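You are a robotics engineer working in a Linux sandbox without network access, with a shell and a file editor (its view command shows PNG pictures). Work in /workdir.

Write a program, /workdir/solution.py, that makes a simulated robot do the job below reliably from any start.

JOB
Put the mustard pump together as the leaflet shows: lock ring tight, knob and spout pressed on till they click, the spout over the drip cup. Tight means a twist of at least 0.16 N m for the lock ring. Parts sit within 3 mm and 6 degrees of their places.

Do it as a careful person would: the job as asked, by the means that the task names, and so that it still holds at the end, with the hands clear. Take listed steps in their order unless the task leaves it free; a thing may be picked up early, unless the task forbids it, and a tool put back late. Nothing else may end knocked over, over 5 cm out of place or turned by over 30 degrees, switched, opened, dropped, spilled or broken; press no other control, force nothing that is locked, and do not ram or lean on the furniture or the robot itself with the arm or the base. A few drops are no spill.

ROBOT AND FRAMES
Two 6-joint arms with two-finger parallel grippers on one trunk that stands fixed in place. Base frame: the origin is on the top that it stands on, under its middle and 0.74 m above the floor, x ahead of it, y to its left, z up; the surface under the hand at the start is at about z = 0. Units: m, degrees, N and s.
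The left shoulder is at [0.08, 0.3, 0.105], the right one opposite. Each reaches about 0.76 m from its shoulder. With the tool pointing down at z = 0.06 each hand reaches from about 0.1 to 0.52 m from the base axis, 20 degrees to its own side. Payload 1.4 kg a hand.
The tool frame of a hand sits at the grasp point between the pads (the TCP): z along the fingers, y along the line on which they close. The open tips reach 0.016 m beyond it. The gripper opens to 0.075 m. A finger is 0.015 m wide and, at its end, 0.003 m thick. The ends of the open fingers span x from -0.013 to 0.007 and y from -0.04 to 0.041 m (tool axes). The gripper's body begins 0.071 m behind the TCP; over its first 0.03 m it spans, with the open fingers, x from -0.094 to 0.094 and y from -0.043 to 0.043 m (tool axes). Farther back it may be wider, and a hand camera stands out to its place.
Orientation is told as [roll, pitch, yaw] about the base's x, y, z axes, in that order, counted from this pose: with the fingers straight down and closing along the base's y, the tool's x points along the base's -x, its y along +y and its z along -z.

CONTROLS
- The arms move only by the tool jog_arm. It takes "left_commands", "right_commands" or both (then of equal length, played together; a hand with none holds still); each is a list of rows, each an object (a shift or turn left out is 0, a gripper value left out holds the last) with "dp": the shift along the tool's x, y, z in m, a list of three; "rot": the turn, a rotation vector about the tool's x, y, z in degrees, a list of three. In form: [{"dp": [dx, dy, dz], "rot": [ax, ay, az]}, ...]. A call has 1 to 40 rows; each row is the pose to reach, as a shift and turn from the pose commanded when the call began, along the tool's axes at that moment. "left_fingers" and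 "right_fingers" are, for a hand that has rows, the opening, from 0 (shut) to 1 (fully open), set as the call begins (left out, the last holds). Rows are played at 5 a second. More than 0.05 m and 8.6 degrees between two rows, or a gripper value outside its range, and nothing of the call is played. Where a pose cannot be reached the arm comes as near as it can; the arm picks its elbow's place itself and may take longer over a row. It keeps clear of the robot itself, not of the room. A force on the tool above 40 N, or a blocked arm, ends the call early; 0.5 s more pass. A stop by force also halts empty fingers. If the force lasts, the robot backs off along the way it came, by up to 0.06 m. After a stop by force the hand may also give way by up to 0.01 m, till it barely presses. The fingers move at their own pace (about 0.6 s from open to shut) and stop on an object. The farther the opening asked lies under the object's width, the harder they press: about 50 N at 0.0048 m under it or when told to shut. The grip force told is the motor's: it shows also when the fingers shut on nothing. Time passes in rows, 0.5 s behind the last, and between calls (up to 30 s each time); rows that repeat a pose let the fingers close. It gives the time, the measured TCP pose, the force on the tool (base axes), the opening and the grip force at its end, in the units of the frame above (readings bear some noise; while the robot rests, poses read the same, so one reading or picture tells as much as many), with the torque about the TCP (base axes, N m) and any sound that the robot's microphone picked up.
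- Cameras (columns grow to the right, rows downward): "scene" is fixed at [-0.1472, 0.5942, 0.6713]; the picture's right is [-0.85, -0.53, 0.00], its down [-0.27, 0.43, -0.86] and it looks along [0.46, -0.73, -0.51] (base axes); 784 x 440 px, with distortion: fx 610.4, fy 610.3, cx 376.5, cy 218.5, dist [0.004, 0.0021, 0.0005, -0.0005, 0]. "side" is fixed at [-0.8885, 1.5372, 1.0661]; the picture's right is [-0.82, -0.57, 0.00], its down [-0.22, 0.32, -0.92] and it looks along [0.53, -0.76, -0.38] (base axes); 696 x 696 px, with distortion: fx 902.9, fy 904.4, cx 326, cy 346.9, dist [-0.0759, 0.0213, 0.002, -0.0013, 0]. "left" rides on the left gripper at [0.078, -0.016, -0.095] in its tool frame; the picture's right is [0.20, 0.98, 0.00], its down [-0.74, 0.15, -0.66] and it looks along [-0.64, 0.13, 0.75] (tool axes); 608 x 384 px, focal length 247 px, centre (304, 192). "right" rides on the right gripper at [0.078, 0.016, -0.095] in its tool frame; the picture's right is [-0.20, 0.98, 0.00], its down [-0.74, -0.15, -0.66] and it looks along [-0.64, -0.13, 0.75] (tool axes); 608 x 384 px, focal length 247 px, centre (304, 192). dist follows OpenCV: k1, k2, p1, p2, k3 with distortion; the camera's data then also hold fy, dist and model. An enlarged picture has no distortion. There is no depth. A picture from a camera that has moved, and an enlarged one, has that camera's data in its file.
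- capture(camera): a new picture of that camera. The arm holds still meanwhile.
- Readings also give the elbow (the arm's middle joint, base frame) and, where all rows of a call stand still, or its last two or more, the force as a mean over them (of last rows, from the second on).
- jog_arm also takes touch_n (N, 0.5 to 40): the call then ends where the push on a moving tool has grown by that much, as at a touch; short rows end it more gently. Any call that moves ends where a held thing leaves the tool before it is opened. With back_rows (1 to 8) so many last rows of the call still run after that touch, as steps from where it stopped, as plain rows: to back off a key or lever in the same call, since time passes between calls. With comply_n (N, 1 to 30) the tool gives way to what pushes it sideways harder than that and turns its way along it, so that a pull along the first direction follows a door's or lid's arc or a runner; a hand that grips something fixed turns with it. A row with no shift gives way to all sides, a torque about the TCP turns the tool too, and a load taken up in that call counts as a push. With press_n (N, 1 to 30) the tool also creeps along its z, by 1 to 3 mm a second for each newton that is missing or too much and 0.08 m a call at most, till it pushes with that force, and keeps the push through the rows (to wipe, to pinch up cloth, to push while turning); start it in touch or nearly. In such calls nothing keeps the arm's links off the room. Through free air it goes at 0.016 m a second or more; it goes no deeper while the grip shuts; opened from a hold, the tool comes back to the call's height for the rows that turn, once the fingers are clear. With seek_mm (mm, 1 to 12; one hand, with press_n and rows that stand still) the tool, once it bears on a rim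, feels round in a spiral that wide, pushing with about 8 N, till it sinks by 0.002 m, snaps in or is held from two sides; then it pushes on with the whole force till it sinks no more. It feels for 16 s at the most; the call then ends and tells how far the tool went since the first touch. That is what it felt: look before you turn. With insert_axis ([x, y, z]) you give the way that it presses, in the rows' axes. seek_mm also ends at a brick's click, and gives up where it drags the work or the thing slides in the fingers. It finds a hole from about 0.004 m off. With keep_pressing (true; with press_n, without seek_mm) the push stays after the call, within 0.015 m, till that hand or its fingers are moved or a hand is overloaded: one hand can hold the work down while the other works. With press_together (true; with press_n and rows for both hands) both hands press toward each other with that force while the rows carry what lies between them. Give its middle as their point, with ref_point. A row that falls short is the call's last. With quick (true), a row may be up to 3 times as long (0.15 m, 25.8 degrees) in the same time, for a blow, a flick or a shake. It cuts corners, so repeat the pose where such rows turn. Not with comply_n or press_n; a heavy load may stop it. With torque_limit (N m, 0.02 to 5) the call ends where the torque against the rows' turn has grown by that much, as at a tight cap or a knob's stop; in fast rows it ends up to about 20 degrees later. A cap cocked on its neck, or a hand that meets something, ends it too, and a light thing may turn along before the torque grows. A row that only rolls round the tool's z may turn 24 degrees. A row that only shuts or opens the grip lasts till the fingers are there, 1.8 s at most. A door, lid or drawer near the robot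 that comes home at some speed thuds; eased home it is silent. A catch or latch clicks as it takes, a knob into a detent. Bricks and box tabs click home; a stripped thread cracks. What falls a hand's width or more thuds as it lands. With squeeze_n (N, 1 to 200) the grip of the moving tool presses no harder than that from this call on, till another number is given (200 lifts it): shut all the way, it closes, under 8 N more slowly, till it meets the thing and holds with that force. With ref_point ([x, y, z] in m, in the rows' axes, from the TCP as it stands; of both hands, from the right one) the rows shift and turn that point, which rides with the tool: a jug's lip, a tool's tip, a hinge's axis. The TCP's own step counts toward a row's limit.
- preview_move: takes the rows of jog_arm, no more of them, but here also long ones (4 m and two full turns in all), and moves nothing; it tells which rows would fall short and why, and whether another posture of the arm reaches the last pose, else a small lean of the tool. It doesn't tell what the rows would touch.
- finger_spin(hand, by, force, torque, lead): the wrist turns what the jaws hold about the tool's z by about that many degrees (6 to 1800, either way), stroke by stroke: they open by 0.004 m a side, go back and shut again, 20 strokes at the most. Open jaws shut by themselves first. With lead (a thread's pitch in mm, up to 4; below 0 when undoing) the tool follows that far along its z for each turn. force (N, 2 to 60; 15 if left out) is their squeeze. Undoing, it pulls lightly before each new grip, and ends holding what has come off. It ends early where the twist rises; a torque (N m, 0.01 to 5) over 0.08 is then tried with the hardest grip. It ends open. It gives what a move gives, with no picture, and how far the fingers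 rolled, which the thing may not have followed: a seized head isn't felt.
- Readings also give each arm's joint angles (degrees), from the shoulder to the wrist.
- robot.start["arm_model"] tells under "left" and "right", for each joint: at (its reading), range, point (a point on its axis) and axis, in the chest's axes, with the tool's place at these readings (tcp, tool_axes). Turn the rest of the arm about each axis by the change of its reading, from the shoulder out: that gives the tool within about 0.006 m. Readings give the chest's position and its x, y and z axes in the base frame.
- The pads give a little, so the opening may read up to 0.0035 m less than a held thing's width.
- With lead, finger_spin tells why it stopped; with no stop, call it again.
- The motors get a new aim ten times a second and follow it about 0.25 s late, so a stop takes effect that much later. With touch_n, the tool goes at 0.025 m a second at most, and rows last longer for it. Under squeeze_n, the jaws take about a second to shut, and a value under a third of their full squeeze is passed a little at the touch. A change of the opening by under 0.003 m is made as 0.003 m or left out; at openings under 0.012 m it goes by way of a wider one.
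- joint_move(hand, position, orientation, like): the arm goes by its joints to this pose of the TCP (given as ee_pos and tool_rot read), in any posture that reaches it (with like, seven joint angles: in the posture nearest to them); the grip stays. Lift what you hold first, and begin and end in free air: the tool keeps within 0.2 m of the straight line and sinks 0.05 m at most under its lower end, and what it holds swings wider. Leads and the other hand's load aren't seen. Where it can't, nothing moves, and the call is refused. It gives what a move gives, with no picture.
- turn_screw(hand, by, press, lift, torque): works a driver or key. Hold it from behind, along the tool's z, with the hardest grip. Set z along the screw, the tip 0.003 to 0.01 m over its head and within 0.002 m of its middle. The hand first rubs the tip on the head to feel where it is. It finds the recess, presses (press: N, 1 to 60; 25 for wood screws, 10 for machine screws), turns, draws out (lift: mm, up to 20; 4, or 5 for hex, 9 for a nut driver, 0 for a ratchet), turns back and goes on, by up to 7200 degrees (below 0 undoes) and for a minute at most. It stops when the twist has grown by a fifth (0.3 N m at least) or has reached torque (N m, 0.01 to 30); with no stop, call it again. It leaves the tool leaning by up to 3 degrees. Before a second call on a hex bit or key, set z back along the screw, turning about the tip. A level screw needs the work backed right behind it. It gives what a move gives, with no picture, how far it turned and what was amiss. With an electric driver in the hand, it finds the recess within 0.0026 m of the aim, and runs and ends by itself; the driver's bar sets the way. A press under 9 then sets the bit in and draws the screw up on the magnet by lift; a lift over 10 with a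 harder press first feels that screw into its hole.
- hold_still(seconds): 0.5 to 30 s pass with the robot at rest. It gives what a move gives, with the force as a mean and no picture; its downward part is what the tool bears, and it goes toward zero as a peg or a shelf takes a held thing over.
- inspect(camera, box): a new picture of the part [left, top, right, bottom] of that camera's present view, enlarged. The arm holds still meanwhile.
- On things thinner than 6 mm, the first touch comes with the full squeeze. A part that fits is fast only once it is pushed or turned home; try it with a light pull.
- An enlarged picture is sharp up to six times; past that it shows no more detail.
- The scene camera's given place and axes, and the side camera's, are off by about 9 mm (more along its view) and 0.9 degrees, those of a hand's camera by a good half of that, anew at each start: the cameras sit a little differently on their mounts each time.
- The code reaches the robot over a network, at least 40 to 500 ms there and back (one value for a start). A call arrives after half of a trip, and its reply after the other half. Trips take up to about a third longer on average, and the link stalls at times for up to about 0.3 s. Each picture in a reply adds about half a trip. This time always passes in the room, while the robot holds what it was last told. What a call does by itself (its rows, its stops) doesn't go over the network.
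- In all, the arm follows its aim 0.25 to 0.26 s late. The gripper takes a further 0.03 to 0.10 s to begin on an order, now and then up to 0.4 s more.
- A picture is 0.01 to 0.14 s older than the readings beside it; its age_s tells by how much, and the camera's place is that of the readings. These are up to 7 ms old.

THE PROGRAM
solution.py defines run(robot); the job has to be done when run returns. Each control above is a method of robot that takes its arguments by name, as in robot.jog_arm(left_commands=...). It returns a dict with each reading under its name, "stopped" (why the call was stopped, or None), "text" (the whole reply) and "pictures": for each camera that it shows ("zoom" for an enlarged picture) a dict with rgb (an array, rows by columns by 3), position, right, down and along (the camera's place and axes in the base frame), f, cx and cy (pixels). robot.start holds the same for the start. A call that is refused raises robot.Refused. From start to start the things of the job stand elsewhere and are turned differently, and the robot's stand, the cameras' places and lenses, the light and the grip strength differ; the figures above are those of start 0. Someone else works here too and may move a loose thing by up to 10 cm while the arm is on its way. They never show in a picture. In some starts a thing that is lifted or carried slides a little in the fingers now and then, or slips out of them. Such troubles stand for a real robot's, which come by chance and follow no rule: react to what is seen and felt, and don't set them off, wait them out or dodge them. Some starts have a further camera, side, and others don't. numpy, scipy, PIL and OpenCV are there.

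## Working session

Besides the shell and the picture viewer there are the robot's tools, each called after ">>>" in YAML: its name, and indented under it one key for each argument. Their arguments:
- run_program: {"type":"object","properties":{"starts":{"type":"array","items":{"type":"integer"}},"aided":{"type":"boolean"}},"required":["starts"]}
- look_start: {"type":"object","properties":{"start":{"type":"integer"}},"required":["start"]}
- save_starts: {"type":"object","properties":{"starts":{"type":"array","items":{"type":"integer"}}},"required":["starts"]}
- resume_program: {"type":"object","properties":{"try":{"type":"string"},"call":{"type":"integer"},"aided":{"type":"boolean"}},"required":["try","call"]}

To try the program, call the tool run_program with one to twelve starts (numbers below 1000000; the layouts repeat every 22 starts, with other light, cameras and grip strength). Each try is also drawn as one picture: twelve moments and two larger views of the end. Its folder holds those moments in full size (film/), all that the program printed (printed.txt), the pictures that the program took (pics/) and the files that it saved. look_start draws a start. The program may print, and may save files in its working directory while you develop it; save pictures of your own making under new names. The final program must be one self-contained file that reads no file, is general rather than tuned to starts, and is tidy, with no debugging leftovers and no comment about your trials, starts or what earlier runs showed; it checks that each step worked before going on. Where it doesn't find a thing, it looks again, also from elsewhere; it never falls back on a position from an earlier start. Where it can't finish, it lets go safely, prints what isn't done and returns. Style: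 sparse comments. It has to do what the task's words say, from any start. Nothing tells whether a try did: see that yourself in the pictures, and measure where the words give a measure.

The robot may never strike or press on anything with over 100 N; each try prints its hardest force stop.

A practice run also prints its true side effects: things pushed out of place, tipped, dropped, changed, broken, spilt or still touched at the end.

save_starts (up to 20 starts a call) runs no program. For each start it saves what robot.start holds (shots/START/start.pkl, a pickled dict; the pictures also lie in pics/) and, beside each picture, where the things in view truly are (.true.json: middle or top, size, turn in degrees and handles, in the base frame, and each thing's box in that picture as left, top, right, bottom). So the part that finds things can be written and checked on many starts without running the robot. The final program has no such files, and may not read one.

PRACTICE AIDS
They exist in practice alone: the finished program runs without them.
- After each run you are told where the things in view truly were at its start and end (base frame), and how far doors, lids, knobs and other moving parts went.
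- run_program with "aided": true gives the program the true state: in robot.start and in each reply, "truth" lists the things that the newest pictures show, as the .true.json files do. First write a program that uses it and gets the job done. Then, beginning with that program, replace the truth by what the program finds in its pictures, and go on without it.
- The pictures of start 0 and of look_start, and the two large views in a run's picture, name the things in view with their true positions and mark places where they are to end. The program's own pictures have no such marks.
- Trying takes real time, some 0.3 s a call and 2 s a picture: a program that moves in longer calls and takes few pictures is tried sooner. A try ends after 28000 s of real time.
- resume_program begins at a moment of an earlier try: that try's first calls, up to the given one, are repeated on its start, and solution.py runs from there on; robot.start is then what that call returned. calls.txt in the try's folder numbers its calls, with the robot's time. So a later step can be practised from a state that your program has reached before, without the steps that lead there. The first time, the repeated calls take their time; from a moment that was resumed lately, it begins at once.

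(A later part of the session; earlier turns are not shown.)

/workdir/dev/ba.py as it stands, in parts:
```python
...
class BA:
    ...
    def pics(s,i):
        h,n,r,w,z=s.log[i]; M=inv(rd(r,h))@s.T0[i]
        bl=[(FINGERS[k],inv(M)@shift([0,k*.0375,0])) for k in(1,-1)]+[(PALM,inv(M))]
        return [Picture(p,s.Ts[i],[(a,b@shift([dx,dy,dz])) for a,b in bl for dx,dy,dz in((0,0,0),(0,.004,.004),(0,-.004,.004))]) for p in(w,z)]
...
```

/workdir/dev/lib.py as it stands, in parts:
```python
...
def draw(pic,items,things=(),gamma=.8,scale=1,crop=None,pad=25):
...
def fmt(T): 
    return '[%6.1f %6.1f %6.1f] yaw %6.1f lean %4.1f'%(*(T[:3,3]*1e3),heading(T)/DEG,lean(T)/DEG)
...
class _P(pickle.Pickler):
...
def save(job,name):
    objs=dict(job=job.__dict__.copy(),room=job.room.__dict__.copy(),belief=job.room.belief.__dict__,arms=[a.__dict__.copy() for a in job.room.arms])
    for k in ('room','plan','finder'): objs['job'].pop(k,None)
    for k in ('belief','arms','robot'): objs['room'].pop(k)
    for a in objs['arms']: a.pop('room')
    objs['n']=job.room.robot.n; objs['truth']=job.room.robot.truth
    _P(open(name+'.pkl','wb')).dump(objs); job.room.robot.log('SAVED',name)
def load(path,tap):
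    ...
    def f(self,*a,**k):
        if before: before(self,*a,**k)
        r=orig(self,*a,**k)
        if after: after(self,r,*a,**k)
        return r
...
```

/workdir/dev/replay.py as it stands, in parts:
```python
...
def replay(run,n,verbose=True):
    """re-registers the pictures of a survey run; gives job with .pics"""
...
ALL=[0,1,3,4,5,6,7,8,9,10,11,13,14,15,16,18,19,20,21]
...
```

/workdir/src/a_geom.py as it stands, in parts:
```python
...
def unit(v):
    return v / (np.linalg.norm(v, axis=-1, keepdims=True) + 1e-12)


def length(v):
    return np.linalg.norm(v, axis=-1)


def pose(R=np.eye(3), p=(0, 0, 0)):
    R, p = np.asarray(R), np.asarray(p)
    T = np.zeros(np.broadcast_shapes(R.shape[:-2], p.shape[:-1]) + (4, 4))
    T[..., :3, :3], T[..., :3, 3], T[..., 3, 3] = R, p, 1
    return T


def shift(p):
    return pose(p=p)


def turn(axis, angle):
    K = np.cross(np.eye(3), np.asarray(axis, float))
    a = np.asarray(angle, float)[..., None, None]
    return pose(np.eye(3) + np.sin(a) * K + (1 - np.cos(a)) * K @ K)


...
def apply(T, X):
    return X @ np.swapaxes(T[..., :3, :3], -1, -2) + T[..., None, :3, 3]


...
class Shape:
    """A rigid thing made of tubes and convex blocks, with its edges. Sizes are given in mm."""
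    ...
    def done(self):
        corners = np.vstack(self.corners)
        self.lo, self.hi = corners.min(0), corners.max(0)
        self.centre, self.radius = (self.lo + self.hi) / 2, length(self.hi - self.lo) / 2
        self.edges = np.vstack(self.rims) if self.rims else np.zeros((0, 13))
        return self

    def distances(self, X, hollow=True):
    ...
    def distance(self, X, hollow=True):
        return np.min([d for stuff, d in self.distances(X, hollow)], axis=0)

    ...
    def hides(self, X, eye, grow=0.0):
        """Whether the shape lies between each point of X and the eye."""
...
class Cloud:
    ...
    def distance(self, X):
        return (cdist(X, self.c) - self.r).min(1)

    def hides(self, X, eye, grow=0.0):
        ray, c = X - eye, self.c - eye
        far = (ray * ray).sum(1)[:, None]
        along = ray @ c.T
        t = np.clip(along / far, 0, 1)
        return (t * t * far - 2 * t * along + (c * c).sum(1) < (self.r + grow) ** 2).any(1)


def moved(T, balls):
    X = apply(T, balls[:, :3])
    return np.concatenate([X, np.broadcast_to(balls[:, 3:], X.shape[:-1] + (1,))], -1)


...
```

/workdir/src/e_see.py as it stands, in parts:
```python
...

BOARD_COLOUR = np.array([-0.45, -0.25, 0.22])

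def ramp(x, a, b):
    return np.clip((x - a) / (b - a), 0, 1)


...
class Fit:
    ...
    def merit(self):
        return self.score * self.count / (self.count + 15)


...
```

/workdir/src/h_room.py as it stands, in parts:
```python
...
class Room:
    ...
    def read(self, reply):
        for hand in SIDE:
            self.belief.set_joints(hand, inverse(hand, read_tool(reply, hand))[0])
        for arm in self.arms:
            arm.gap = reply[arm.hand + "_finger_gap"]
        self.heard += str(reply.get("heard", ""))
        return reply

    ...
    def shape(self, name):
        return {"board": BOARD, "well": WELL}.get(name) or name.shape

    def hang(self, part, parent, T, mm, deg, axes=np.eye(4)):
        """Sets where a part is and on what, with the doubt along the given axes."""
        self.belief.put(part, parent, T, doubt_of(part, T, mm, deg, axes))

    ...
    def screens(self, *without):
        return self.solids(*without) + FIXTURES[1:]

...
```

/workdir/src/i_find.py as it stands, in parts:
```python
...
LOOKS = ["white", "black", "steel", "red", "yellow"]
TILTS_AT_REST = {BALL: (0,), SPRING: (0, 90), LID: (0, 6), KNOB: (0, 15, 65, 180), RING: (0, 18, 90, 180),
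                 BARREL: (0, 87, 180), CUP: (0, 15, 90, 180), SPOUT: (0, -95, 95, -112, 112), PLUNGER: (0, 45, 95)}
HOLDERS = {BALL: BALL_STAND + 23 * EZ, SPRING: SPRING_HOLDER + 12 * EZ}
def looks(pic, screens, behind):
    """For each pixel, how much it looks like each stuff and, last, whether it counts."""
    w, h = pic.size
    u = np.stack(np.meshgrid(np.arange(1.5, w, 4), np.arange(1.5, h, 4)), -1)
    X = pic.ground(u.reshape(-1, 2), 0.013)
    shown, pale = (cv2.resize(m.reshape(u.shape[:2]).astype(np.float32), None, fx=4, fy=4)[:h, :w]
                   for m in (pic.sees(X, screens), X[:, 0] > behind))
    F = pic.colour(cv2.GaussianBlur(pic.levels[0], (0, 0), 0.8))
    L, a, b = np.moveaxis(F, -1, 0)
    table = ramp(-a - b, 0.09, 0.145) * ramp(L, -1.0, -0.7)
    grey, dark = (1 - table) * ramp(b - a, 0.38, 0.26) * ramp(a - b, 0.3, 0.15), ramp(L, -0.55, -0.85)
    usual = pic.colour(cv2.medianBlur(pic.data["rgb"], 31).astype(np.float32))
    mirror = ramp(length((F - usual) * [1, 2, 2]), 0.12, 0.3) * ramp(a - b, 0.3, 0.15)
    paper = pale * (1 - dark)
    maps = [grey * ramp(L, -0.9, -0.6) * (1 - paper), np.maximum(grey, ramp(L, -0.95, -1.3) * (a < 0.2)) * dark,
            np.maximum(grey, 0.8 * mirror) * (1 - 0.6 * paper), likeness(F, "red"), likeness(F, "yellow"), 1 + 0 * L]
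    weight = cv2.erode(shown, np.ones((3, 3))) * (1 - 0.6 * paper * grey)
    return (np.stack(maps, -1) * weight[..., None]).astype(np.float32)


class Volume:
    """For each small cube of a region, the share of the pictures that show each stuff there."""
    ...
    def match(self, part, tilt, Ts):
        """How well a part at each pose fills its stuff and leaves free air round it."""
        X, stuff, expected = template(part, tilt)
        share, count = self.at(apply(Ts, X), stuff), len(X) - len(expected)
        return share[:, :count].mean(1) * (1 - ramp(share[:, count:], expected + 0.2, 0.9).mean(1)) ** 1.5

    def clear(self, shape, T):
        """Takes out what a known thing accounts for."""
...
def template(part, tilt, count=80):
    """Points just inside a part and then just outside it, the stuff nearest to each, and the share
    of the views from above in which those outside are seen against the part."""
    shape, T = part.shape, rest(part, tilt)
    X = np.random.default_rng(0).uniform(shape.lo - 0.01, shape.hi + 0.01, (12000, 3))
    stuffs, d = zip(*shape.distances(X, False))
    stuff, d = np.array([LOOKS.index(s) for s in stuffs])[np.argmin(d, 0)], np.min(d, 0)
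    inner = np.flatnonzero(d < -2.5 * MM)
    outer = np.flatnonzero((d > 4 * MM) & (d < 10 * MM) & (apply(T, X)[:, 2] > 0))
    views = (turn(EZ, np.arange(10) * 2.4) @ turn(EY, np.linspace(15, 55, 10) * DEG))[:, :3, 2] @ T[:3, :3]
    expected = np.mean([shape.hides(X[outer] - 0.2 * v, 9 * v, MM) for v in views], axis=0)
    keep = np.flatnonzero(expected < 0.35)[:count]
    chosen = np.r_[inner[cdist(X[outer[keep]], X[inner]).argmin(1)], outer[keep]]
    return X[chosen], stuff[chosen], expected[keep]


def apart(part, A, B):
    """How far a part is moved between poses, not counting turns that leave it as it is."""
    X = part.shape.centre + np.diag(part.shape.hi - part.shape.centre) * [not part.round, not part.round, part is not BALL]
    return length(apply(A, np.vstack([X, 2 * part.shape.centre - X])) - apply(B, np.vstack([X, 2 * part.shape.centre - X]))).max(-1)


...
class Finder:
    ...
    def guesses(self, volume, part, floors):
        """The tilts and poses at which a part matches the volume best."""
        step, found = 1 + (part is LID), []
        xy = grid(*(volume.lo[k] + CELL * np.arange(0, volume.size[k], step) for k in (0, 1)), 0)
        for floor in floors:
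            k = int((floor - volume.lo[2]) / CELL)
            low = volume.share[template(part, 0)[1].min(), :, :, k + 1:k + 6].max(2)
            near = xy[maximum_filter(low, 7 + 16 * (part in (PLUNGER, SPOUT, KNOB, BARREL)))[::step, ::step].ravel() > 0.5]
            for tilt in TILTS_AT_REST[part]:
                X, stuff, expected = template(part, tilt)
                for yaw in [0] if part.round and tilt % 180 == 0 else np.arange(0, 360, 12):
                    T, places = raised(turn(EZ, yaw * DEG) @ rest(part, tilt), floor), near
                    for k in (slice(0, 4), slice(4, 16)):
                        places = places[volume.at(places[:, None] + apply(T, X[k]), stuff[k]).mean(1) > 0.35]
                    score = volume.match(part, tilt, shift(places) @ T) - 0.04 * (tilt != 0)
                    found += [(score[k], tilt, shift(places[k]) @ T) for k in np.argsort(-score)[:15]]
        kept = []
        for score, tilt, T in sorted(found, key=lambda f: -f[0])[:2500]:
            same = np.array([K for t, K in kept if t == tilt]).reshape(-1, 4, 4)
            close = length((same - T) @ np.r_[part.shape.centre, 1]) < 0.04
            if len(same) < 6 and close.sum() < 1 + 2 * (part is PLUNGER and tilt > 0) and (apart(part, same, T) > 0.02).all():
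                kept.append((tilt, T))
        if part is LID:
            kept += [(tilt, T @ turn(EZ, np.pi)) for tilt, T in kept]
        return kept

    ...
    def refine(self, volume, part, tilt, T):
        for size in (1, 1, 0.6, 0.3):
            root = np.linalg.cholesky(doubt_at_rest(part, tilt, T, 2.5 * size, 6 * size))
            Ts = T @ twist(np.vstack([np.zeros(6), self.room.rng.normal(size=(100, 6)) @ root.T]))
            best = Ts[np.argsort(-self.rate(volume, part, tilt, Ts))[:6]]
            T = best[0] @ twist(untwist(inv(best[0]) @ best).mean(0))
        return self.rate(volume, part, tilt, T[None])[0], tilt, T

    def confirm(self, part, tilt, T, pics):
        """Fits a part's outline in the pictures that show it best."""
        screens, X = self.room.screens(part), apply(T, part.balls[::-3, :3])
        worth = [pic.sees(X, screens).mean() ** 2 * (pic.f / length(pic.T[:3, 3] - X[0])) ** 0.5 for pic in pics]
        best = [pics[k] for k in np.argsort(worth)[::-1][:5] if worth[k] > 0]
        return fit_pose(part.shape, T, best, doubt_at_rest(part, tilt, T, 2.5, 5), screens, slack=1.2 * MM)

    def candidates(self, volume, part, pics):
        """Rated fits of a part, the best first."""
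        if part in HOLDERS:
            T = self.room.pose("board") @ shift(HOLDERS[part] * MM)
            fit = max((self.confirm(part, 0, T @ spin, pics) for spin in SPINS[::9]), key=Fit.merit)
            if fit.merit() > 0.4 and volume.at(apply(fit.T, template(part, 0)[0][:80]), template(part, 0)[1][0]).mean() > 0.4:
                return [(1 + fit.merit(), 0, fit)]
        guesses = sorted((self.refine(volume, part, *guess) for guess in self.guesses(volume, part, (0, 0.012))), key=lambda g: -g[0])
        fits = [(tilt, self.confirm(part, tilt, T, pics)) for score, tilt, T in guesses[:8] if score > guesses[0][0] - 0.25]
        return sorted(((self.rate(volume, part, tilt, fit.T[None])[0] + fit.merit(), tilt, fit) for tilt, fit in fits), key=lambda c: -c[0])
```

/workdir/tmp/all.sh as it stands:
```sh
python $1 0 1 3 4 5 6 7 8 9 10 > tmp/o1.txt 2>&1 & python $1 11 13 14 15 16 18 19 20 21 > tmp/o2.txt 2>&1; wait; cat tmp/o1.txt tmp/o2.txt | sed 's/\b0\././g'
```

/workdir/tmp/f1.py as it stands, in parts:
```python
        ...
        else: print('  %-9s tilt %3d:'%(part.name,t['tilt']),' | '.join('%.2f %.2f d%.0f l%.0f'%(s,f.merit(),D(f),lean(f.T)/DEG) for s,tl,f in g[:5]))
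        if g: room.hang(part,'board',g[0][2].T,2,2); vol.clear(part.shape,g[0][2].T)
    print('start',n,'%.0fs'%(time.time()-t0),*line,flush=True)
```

View /workdir/tmp/m.jpg

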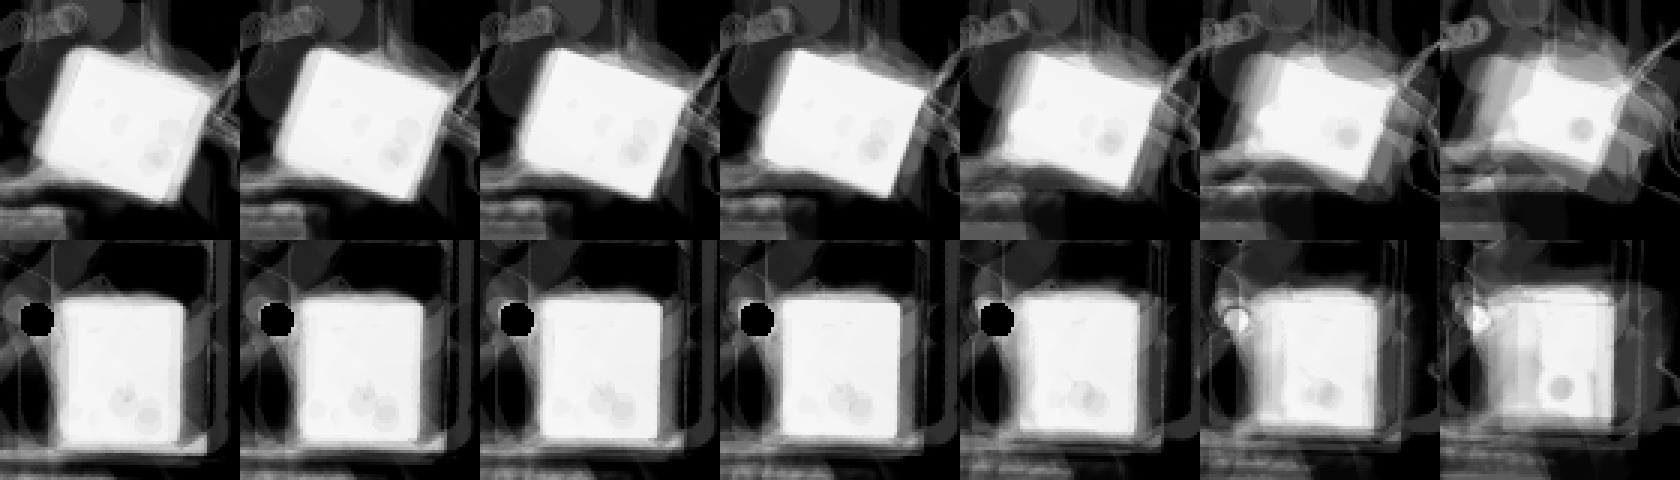

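```bash
cd /workdir; python - <<'E'
p='src/i_find.py'; s=open(p).read()
a=s.index("    X = np.random.default_rng(0).uniform(shape.lo"); b=s.index("def apart(")
s=s[:a]+'''    X = np.random.default_rng(0).uniform(shape.lo - 0.011, shape.hi + 0.011, (8000, 3))
    X = X[(np.abs(shape.distance(X, False) - 8 * MM) < 3 * MM) & (apply(T, X)[:, 2] > 0)]
    views = (turn(EZ, np.arange(10) * 2.4) @ turn(EY, np.linspace(15, 55, 10) * DEG))[:, :3, 2] @ T[:3, :3]
    expected = np.mean([shape.hides(X - 0.2 * v, 9 * v, MM) for v in views], axis=0)
    X, expected = X[expected < 0.35][:count], expected[expected < 0.35][:count]
    stuffs, d = zip(*shape.distances(X, False))
    stuff, d = np.array([LOOKS.index(s) for s in stuffs])[np.argmin(d, 0)], np.min(d, 0)
    outward = unit(np.transpose([shape.distance(X + 1e-5 * e, False) - d for e in np.eye(3)]) * 1e5)
    return np.vstack([X - outward * (d[:, None] + 3 * MM), X]), np.r_[stuff, stuff], expected


'''+s[b:]
s=s.replace("expected + 0.2, 0.9)","expected + 0.15, 0.9)")
open(p,'w').write(s)
E
sh tmp/all.sh tmp/f1.py
```

```text
  drip cup  tilt   0: 1.04 .54 d10 l9 | 1.00 .51 d11 l1 | .90 .50 d9 l179 | .74 .29 d14 l90
start 0 17s ball 1.79/.79 ring 1.57/.57 lid 1.48/.67 knob 1.35/.66 ring 1.38/.68 rrel 1.33/.73 pout 1.15/.48 nger 1.22/.62
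start 1 24s ball 1.86/.86 ring 1.61/.61 lid 1.44/.69 knob 1.49/.82 ring 1.27/.64 rrel 1.40/.62  cup 1.36/.71 pout 1.41/.71 nger 1.34/.79
start 3 20s ball 1.84/.84 ring 1.56/.56 lid 1.28/.70 knob 1.56/.74 ring 1.60/.82 rrel 1.56/.74  cup 1.41/.70 pout 1.41/.75 nger 1.19/.66
start 4 15s ball 1.83/.83 ring 1.62/.62 lid 1.30/.63 knob 1.33/.70 ring 1.65/.85 rrel 1.46/.69  cup 1.56/.78 pout 1.19/.49 nger 1.24/.67
start 5 19s ball 1.81/.81 ring 1.63/.63 lid 1.29/.68 knob 1.52/.73 ring 1.58/.84 rrel 1.49/.69  cup 1.33/.69 pout 1.12/.66 nger 1.27/.68
start 6 18s ball 1.85/.85 ring 1.54/.54 lid 1.07/.46 knob 1.58/.79 ring 1.71/.85 rrel 1.24/.53  cup 1.49/.74 pout 1.20/.59 nger 1.20/.66
start 7 17s ball 1.73/.73 ring 1.55/.55 lid 1.07/.59 knob 1.69/.78 ring 1.51/.73 rrel 1.53/.72  cup 1.39/.67 pout 1.22/.51 nger 1.35/.72
start 8 22s ball 1.85/.85 ring 1.59/.59 lid 1.32/.67 knob 1.71/.83 ring 1.67/.84 rrel 1.62/.76  cup 1.45/.72 pout 1.24/.54 nger 1.30/.70
  drip cup  tilt   0: 1.29 .57 d9 l22 | 1.29 .59 d6 l1 | 1.19 .58 d6 l179 | 1.06 .38 d9 l90
  spout     tilt 108: .90 .39 d259 l1 | .87 .38 d395 l0 | .87 .39 d20 l105 | .86 .38 d247 l0 | .86 .43 d18 l96
  plunger   tilt   0: .93 .47 d111 l43 | .89 .42 d109 l50 | .74 .39 d97 l50 | .73 .24 d154 l95 | .71 .33 d72 l42
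start 9 18s ball 1.80/.80 ring 1.50/.50 lid 1.29/.62 knob 1.56/.69 ring 1.43/.71 rrel 1.25/.63
start 10 17s ball 1.88/.88 ring 1.61/.61 lid 1.33/.72 knob 1.59/.81 ring 1.39/.74 rrel 1.33/.67  cup 1.42/.72 pout 1.31/.55 nger 1.43/.76
  lock ring tilt  22: 1.27 .56 d1 l0 | 1.22 .56 d2 l12 | .88 .30 d8 l90 | .86 .36 d10 l179
  spout     tilt 106: .86 .39 d111 l1 | .84 .36 d135 l0 | .79 .35 d138 l113 | .78 .36 d125 l0 | .76 .31 d251 l1
  plunger   tilt   0: .76 .32 d313 l53 | .74 .37 d194 l53 | .71 .31 d306 l94 | .65 .29 d303 l51 | .65 .25 d332 l28
start 11 21s ball 1.81/.81 ring 1.56/.56 lid 1.35/.71 knob 1.41/.67 rrel 1.51/.75  cup 1.44/.63
  spout     tilt 117: .95 .42 d136 l0 | .86 .40 d179 l0 | .69 .28 d340 l1 | .66 .23 d86 l117 | .66 .20 d329 l0
  plunger   tilt   0: .79 .37 d258 l48 | .72 .34 d252 l49 | .71 .29 d199 l95 | .71 .28 d202 l1 | .71 .37 d211 l34
start 13 23s ball 1.83/.83 ring 1.56/.56 lid 1.36/.64 knob 1.55/.79 ring 1.49/.74 rrel 1.61/.81  cup 1.49/.76
start 14 21s ball 1.77/.77 ring 1.59/.59 lid 1.45/.76 knob 1.42/.69 ring 1.20/.59 rrel 1.46/.69  cup 1.27/.65 pout 1.31/.69 nger 1.21/.71
start 15 24s ball 1.79/.79 ring 1.53/.53 lid 1.41/.71 knob 1.51/.72 ring 1.49/.84 rrel 1.48/.69  cup 1.46/.75 pout 1.41/.76 nger 1.35/.76
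  lock ring tilt  20: 1.09 .45 d10 l0 | 1.05 .45 d5 l25 | .85 .39 d10 l179 | .84 .29 d20 l90
start 16 18s ball 1.67/.67 ring 1.56/.56 lid 1.05/.62 knob 1.33/.59 rrel 1.52/.76  cup 1.28/.55 pout 1.16/.50 nger 1.01/.42
  spout     tilt  95: 1.27 .55 d8 l102 | 1.19 .52 d6 l95 | .91 .39 d379 l1 | .90 .39 d415 l0 | .84 .34 d10 l95
start 18 21s ball 1.79/.79 ring 1.60/.60 lid 1.40/.67 knob 1.54/.74 ring 1.37/.76 rrel 1.59/.78  cup 1.40/.69 nger 1.26/.66
  lock ring tilt  21: 1.28 .50 d3 l1 | 1.24 .53 d3 l20 | .83 .33 d11 l180 | .81 .27 d7 l90
start 19 19s ball 1.85/.85 ring 1.59/.59 lid 1.50/.76 knob 1.66/.79 rrel 1.58/.79  cup 1.48/.76 pout 1.16/.53 nger 1.32/.77
start 20 19s ball 1.78/.78 ring 1.48/.48 lid 1.31/.73 knob 1.23/.62 ring 1.43/.74 rrel 1.43/.76  cup 1.43/.68 pout 1.40/.58 nger 1.27/.68
start 21 18s ball 1.80/.80 ring 1.54/.54 lid 1.25/.66 knob 1.47/.67 ring 1.44/.74 rrel 1.52/.75  cup 1.58/.78 pout 1.18/.47 nger 1.31/.67
```

```bash
cd /workdir; python - <<'E'
p='src/i_find.py'; s=open(p).read()
s=s.replace("""    mirror = ramp(length((F - usual) * [1, 2, 2]), 0.12, 0.3) * ramp(a - b, 0.3, 0.15)
""","""    odd = np.min([length((F - c) * [1, 2.5, 2.5]) for c in (usual, BOARD_COLOUR, TABLE_COLOUR)], axis=0)
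    mirror = ramp(odd, 0.1, 0.25) * ramp(a - b, 0.3, 0.15)
""")
s=s.replace("np.maximum(grey, 0.8 * mirror)","np.maximum(grey, 0.9 * mirror)")
s=s.replace("""SPOUT: (0, -95, 95, -112, 112), PLUNGER: (0, 45, 95)}""","""PLUNGER: (0, 45, 95), SPOUT: (0, -95, 95, -112, 112, -80, 80)}""")
s=s.replace("if len(same) < 6 and","if len(same) < 8 and")
s=s.replace("for score, tilt, T in guesses[:8]","for score, tilt, T in guesses[:12]")
open(p,'w').write(s)
p='src/e_see.py'; s=open(p).read()
s=s.replace("BOARD_COLOUR = np.array([-0.45, -0.25, 0.22])","BOARD_COLOUR, TABLE_COLOUR = np.array([[-0.45, -0.25, 0.22], [-0.13, -0.12, -0.05]])")
open(p,'w').write(s)
E
sed -i 's/if g: room.hang/if g and g[0][0]>1: room.hang/' tmp/f1.py
sh tmp/all.sh tmp/f1.py
```

```text
  drip cup  tilt   0: 1.04 .54 d10 l9 | .99 .52 d11 l1 | .90 .50 d9 l180 | .74 .29 d14 l90
start 0 18s ball 1.79/.79 ring 1.57/.57 lid 1.45/.66 knob 1.35/.66 ring 1.38/.67 rrel 1.30/.72 nger 1.23/.62 pout 1.18/.48
start 1 25s ball 1.86/.86 ring 1.61/.61 lid 1.45/.70 knob 1.49/.82 ring 1.27/.64 rrel 1.40/.62  cup 1.39/.74 nger 1.37/.79 pout 1.23/.62
start 3 23s ball 1.84/.84 ring 1.56/.56 lid 1.25/.71 knob 1.57/.74 ring 1.60/.82 rrel 1.54/.75  cup 1.42/.70 nger 1.21/.67 pout 1.41/.74
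start 4 19s ball 1.83/.83 ring 1.62/.62 lid 1.38/.63 knob 1.33/.69 ring 1.64/.85 rrel 1.46/.69  cup 1.56/.77 nger 1.25/.66 pout 1.15/.48
  spout     tilt 111: .87 .41 d27 l0 | .87 .42 d64 l115 | .72 .28 d52 l0 | .72 .28 d122 l1 | .72 .28 d149 l1
start 5 24s ball 1.81/.81 ring 1.63/.63 lid 1.28/.68 knob 1.52/.73 ring 1.58/.84 rrel 1.48/.68  cup 1.35/.69 nger 1.28/.69
start 6 33s ball 1.85/.85 ring 1.54/.54 lid .96/.47 knob 1.58/.79 ring 1.71/.85 rrel 1.23/.53  cup 1.50/.74 nger 1.19/.65 pout 1.19/.59
start 7 23s ball 1.73/.73 ring 1.55/.55 lid 1.13/.60 knob 1.69/.78 ring 1.50/.73 rrel 1.55/.72  cup 1.38/.67 nger 1.35/.72 pout 1.31/.53
  spout     tilt  95: 1.26 .53 d4 l102 | 1.21 .53 d3 l94 | 1.19 .54 d4 l93 | 1.03 .40 d3 l95 | .98 .42 d5 l102
start 8 27s ball 1.85/.85 ring 1.59/.59 lid 1.34/.68 knob 1.71/.84 ring 1.68/.85 rrel 1.62/.76  cup 1.46/.73 nger 1.32/.71
  spout     tilt 108: .87 .42 d25 l113 | .81 .35 d394 l0 | .78 .28 d417 l1 | .73 .31 d665 l0 | .71 .27 d395 l112
start 9 21s ball 1.80/.80 ring 1.50/.50 lid 1.35/.65 knob 1.56/.70 ring 1.43/.71 rrel 1.28/.62  cup 1.29/.59 nger 1.09/.46
start 10 20s ball 1.88/.88 ring 1.61/.61 lid 1.33/.73 knob 1.59/.81 ring 1.39/.74 rrel 1.33/.66  cup 1.41/.72 nger 1.43/.75 pout 1.34/.56
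  lock ring tilt  22: 1.27 .56 d1 l1 | 1.22 .57 d2 l5 | .89 .29 d8 l90 | .88 .36 d10 l179
  spout     tilt 106: .68 .23 d184 l0 | .67 .33 d252 l95 | .66 .22 d362 l0 | .62 .18 d357 l1 | .61 .20 d95 l1
start 11 23s ball 1.81/.81 ring 1.56/.56 lid 1.36/.70 knob 1.40/.67 rrel 1.51/.75  cup 1.44/.62 nger 1.34/.69
  spout     tilt 117: .78 .33 d325 l95 | .67 .19 d329 l1 | .61 .20 d449 l83 | .61 .19 d87 l110 | .60 .19 d87 l112
start 13 26s ball 1.83/.83 ring 1.56/.56 lid 1.33/.63 knob 1.54/.80 ring 1.50/.75 rrel 1.60/.80  cup 1.48/.75 nger 1.50/.78
start 14 25s ball 1.77/.77 ring 1.59/.59 lid 1.42/.76 knob 1.42/.69 ring 1.21/.59 rrel 1.46/.69  cup 1.27/.65 nger 1.21/.70 pout 1.32/.70
start 15 30s ball 1.79/.79 ring 1.53/.53 lid 1.34/.72 knob 1.51/.71 ring 1.49/.84 rrel 1.46/.69  cup 1.46/.75 nger 1.24/.65 pout 1.42/.75
start 16 22s ball 1.67/.67 ring 1.56/.56 lid 1.08/.61 knob 1.31/.58 ring 1.10/.43 rrel 1.52/.76  cup 1.28/.55 nger 1.02/.45 pout 1.14/.50
start 18 29s ball 1.79/.79 ring 1.60/.60 lid 1.38/.67 knob 1.53/.74 ring 1.38/.76 rrel 1.60/.78  cup 1.41/.69 nger 1.29/.66 pout 1.27/.57
  lock ring tilt  21: 1.28 .49 d3 l1 | 1.23 .53 d3 l21 | .84 .33 d11 l180 | .81 .27 d8 l90
start 19 24s ball 1.85/.85 ring 1.59/.59 lid 1.54/.75 knob 1.67/.79 rrel 1.58/.79  cup 1.48/.77 nger 1.33/.77 pout 1.14/.53
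start 20 23s ball 1.78/.78 ring 1.48/.48 lid 1.32/.73 knob 1.24/.61 ring 1.43/.74 rrel 1.42/.76  cup 1.43/.68 nger 1.32/.69 pout 1.31/.58
start 21 22s ball 1.80/.80 ring 1.54/.54 lid 1.31/.66 knob 1.48/.68 ring 1.44/.74 rrel 1.52/.75  cup 1.58/.78 nger 1.33/.66 pout 1.12/.45
```

```bash
cd /workdir; cat > tmp/a.py <<'E'
exec(open('/workdir/dev/replay.py').read().split('if __name__')[0])
ims=[]
for n in (5,9,11,13):
    tap=type('T',(),{})(); job=load(f'dev/sv{n}.pkl',tap); room=job.room; B=room.pose('board'); off=B[:3,3]-np.r_[tap.truth['blue drying board']['centre'][:2],0]
    for p in job.pics: p.T=B@p.on_board
    vol=Volume(job.pics,*(REGION+B[:3,3]*[1,1,0]),room.screens('board'),B[0,3]+.185); vol.clear(BOARD,B)
    t=tap.truth['pump spout']; c=np.array(t['centre'])+off; print(n,t,(c-B[:3,3])*1e3)
    R=pose(Rotation.random(60000,random_state=0).as_matrix()); R=R[np.abs(R[:,2,1])>.8]
    Ts=shift(c+np.random.default_rng(0).normal(size=(len(R),3))*.003)@R@shift(-SPOUT.shape.centre)
    sg=Ts[:,2,1]>0; m=np.where(sg,vol.match(SPOUT,95,Ts),vol.match(SPOUT,-95,Ts))
    for k in np.argsort(-m)[:3]:
        tl=112 if sg[k] else -112; s,_,T=job.finder.refine(vol,SPOUT,tl,Ts[k]); f=job.finder.confirm(SPOUT,tl,T,job.pics)
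        print('  %.2f %.2f %.2f'%(m[k],s,f.merit()),fmt(f.T),'up in part',f.T[2,:3],'low %.1f'%(moved(f.T,SPOUT.balls)[:,2].min()*1e3),vol.match(SPOUT,tl,f.T[None]))
    i=((c-vol.lo)/CELL).astype(int); S=np.pad(vol.share[2],((30,30),(30,30),(0,0)))
    im=np.hstack([S[i[0]:i[0]+60,i[1]:i[1]+60,k] for k in (1,2,3,4,5,6,7,8,10)]); ims.append(cv2.resize((im*255).astype(np.uint8),None,fx=3,fy=3,interpolation=0))
cv2.imwrite('tmp/m.jpg',np.vstack(ims))
E
python tmp/a.py
```

```text
5 {'name': 'pump spout', 'centre': [0.475, -0.346, 0.019], 'size': [0.022, 0.082, 0.078], 'yaw': 0.0, 'tilt': 111, 'foot_top_z': [-0.009, 0.047]} [ 150. -141.   19.]
  0.39 0.47 0.48 [ 433.0 -393.2   20.9] yaw  -96.7 lean 91.6 up in part [ 0.22 -0.97 -0.03] low -1.2 [0.49]
  0.39 0.47 0.48 [ 434.8 -395.4   15.3] yaw  -80.7 lean 84.8 up in part [ 0.02 -1.    0.09] low 5.6 [0.39]
  0.38 0.47 0.48 [ 435.4 -395.3   14.6] yaw  -90.7 lean 84.9 up in part [ 0.17 -0.98  0.09] low 1.2 [0.4]
9 {'name': 'pump spout', 'centre': [0.434, -0.511, 0.016], 'size': [0.022, 0.082, 0.078], 'yaw': -81.0, 'tilt': 108, 'foot_top_z': [-0.007, 0.039]} [ 109. -306.   16.]
  0.40 0.43 0.33 [ 384.2 -521.1   13.8] yaw -113.4 lean 101.5 up in part [-0.24 -0.95 -0.2 ] low -4.9 [0.38]
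  0.39 0.40 0.34 [ 390.9 -533.8   16.4] yaw  -99.8 lean 104.4 up in part [-0.23 -0.94 -0.25] low -5.6 [0.37]
  0.38 0.37 0.31 [ 393.5 -535.2   15.5] yaw  -97.3 lean 103.5 up in part [-0.22 -0.95 -0.23] low -5.4 [0.37]
11 {'name': 'pump spout', 'centre': [0.528, -0.179, 0.016], 'size': [0.022, 0.082, 0.078], 'yaw': 11.0, 'tilt': 106, 'foot_top_z': [-0.008, 0.04]} [153.  26.  16.]
  0.36 0.39 0.46 [ 495.9 -211.5   23.8] yaw -100.7 lean 92.9 up in part [ 0.21 -0.98 -0.05] low 1.4 [0.36]
  0.36 0.40 0.35 [ 538.2 -130.1    7.9] yaw   31.0 lean 72.9 up in part [0.09 0.95 0.29] low 1.6 [0.35]
  0.35 0.38 0.31 [ 540.5 -134.6    3.8] yaw   33.6 lean 56.6 up in part [0.16 0.82 0.55] low -1.7 [0.39]
13 {'name': 'pump spout', 'centre': [0.523, -0.448, 0.02], 'size': [0.022, 0.082, 0.078], 'yaw': 0.0, 'tilt': 117, 'foot_top_z': [-0.008, 0.049]} [ 148. -243.   20.]
  0.40 0.45 0.35 [ 529.3 -494.9    8.5] yaw    3.5 lean 96.5 up in part [-0.44 -0.89 -0.11] low -4.7 [0.41]
  0.40 0.40 0.42 [ 546.2 -415.1    9.0] yaw  -47.4 lean 94.7 up in part [-0.65  0.75 -0.08] low -3.5 [0.45]
  0.39 0.43 0.42 [ 529.2 -399.8   13.2] yaw   -8.9 lean 98.8 up in part [-0.48  0.86 -0.15] low -1.3 [0.39]
```

View /workdir/tmp/m.jpg

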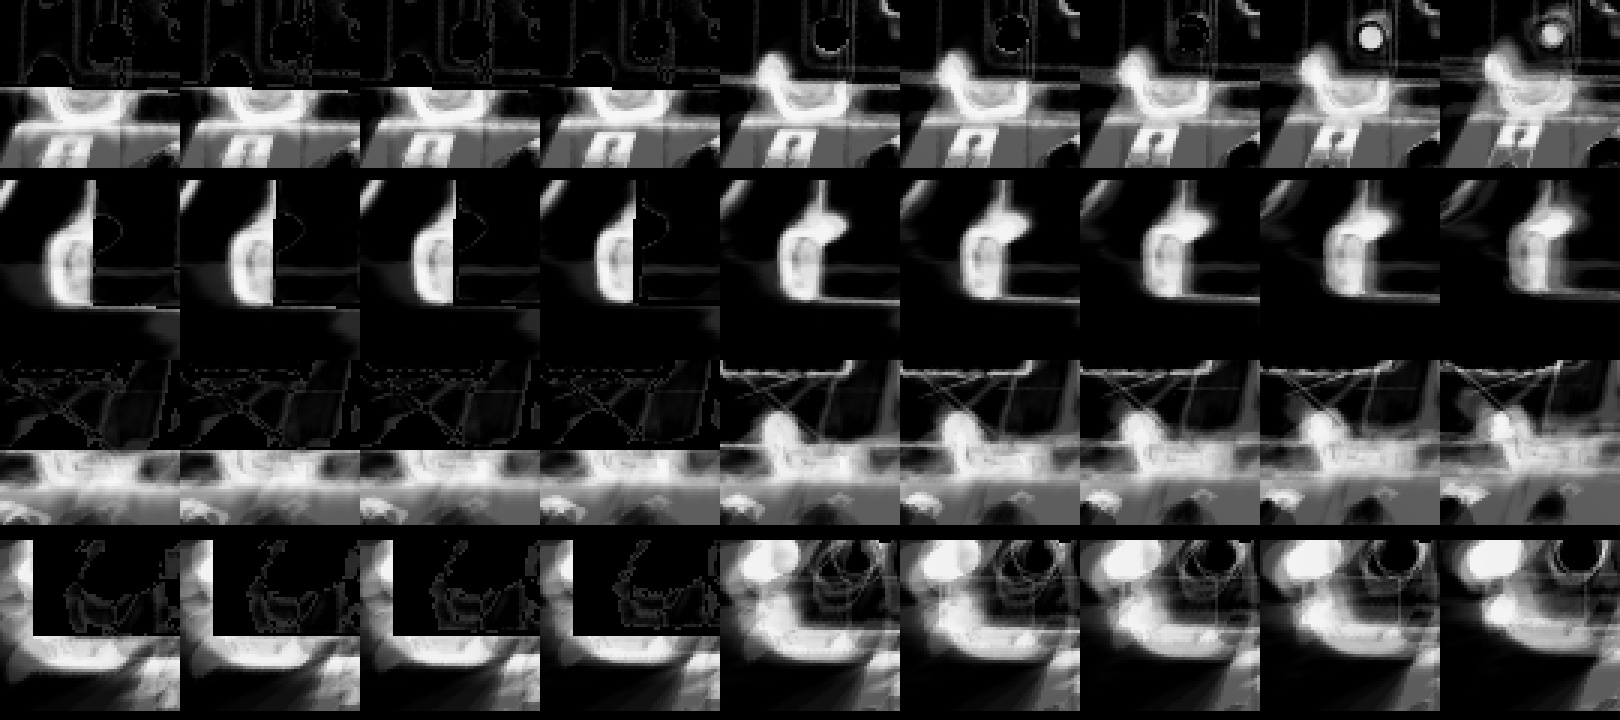

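```bash
cd /workdir; cat > tmp/a.py <<'E'
exec(open('/workdir/dev/replay.py').read().split('if __name__')[0])
ims=[]
for n in (5,9,11,13):
    tap=type('T',(),{})(); job=load(f'dev/sv{n}.pkl',tap); room=job.room; B=room.pose('board'); off=B[:3,3]-np.r_[tap.truth['blue drying board']['centre'][:2],0]
    for p in job.pics: p.T=B@p.on_board
    vol=Volume(job.pics,*(REGION+B[:3,3]*[1,1,0]),room.screens('board'),B[0,3]+.185); vol.clear(BOARD,B)
    for part in list(TILTS_AT_REST)[:-1]:
        g=job.finder.candidates(vol,part,job.pics); room.hang(part,'board',g[0][2].T,2,2); vol.clear(part.shape,g[0][2].T)
    save(job,'tmp/x') if 0 else 0
    m=ramp(vol.share[2,:,:,1:9],.7,.95).mean(2); s=cv2.GaussianBlur(m,(0,0),6)
    i=((np.array(tap.truth['pump spout']['centre'])+off-vol.lo)/CELL).astype(int)
    im=np.hstack([vol.share[2,:,:,2:9].mean(2),m,s/s.max()]); im=cv2.cvtColor((im*255).astype(np.uint8),cv2.COLOR_GRAY2BGR); cv2.circle(im,(int(i[1]),int(i[0])),20,(0,0,255)); ims.append(im)
cv2.imwrite('tmp/m.jpg',cv2.resize(np.vstack(ims),None,fx=1.5,fy=1.5))
E
python tmp/a.py
```

```text
(no output)
```

View /workdir/tmp/m.jpg

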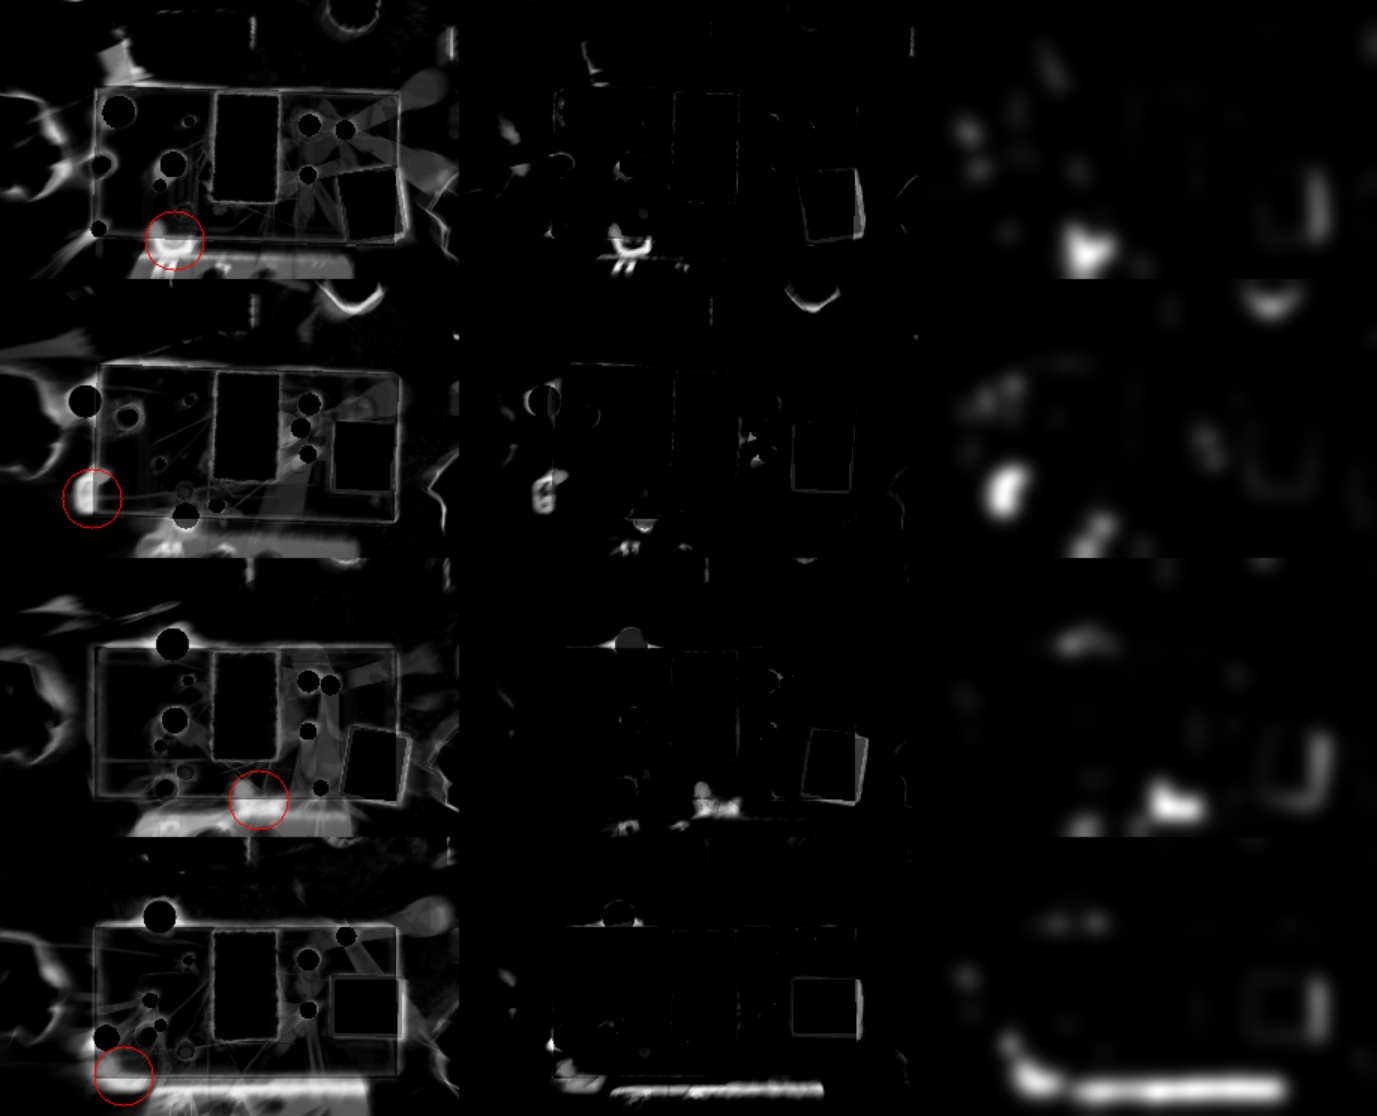

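```bash
cd /workdir; cat > tmp/a.py <<'E'
exec(open('/workdir/dev/replay.py').read().split('if __name__')[0])
for n in ALL+[17]:
    T={}
    for f in glob.glob(f'shots/{n}/pics/*.true.json'):
        for t in json.load(open(f))['things']: T[t['name']]=t
    if 'pump leaflet' in T and 'blue drying board' in T: print(n,(np.array(T['pump leaflet']['centre'])-T['blue drying board']['centre'])*1e3,T['pump leaflet']['size'],T['pump leaflet']['yaw'],T['pump leaflet'].get('tilt'),end='; ')
n=16
tap=type('T',(),{})(); job=load(f'dev/sv{n}.pkl',tap); room=job.room; B=room.pose('board')
for p in job.pics: p.T=B@p.on_board
def card(w,l,th,tilt):
    return Shape().box('white',(0,-w/2,0),(th,w/2,l),bevel=.2,step=8).done(),turn(EY,tilt*DEG)
ims=[]
for k in (0,4,5,9):
    p=job.pics[k]; s,R=card(340,300,2,35); ims.append(cv2.resize(draw(p,[(s,B@shift([.185,0.004,0])@R)]),(912,576)))
cv2.imwrite('tmp/m.jpg',np.vstack([np.hstack(ims[:2]),np.hstack(ims[2:])]))
E
python tmp/a.py
```

```text
3 [273.  37. 114.] [0.42, 0.193, 0.265] -90.0 0; 6 [286.  -4. 114.] [0.42, 0.193, 0.265] -89.0 0; 7 [284.   4. 114.] [0.42, 0.193, 0.265] -90.0 0; 9 [290.   8. 114.] [0.42, 0.193, 0.265] -90.0 0; 10 [285.   0. 114.] [0.42, 0.193, 0.265] -90.0 0; 14 [273.  -2. 114.] [0.42, 0.193, 0.265] -90.0 0; 16 [281.   4. 114.] [0.42, 0.193, 0.265] -90.0 0; 20 [285.   0. 114.] [0.42, 0.193, 0.265] -90.0 0; 17 [289. -33. 114.] [0.42, 0.193, 0.265] -89.0 0; 
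```

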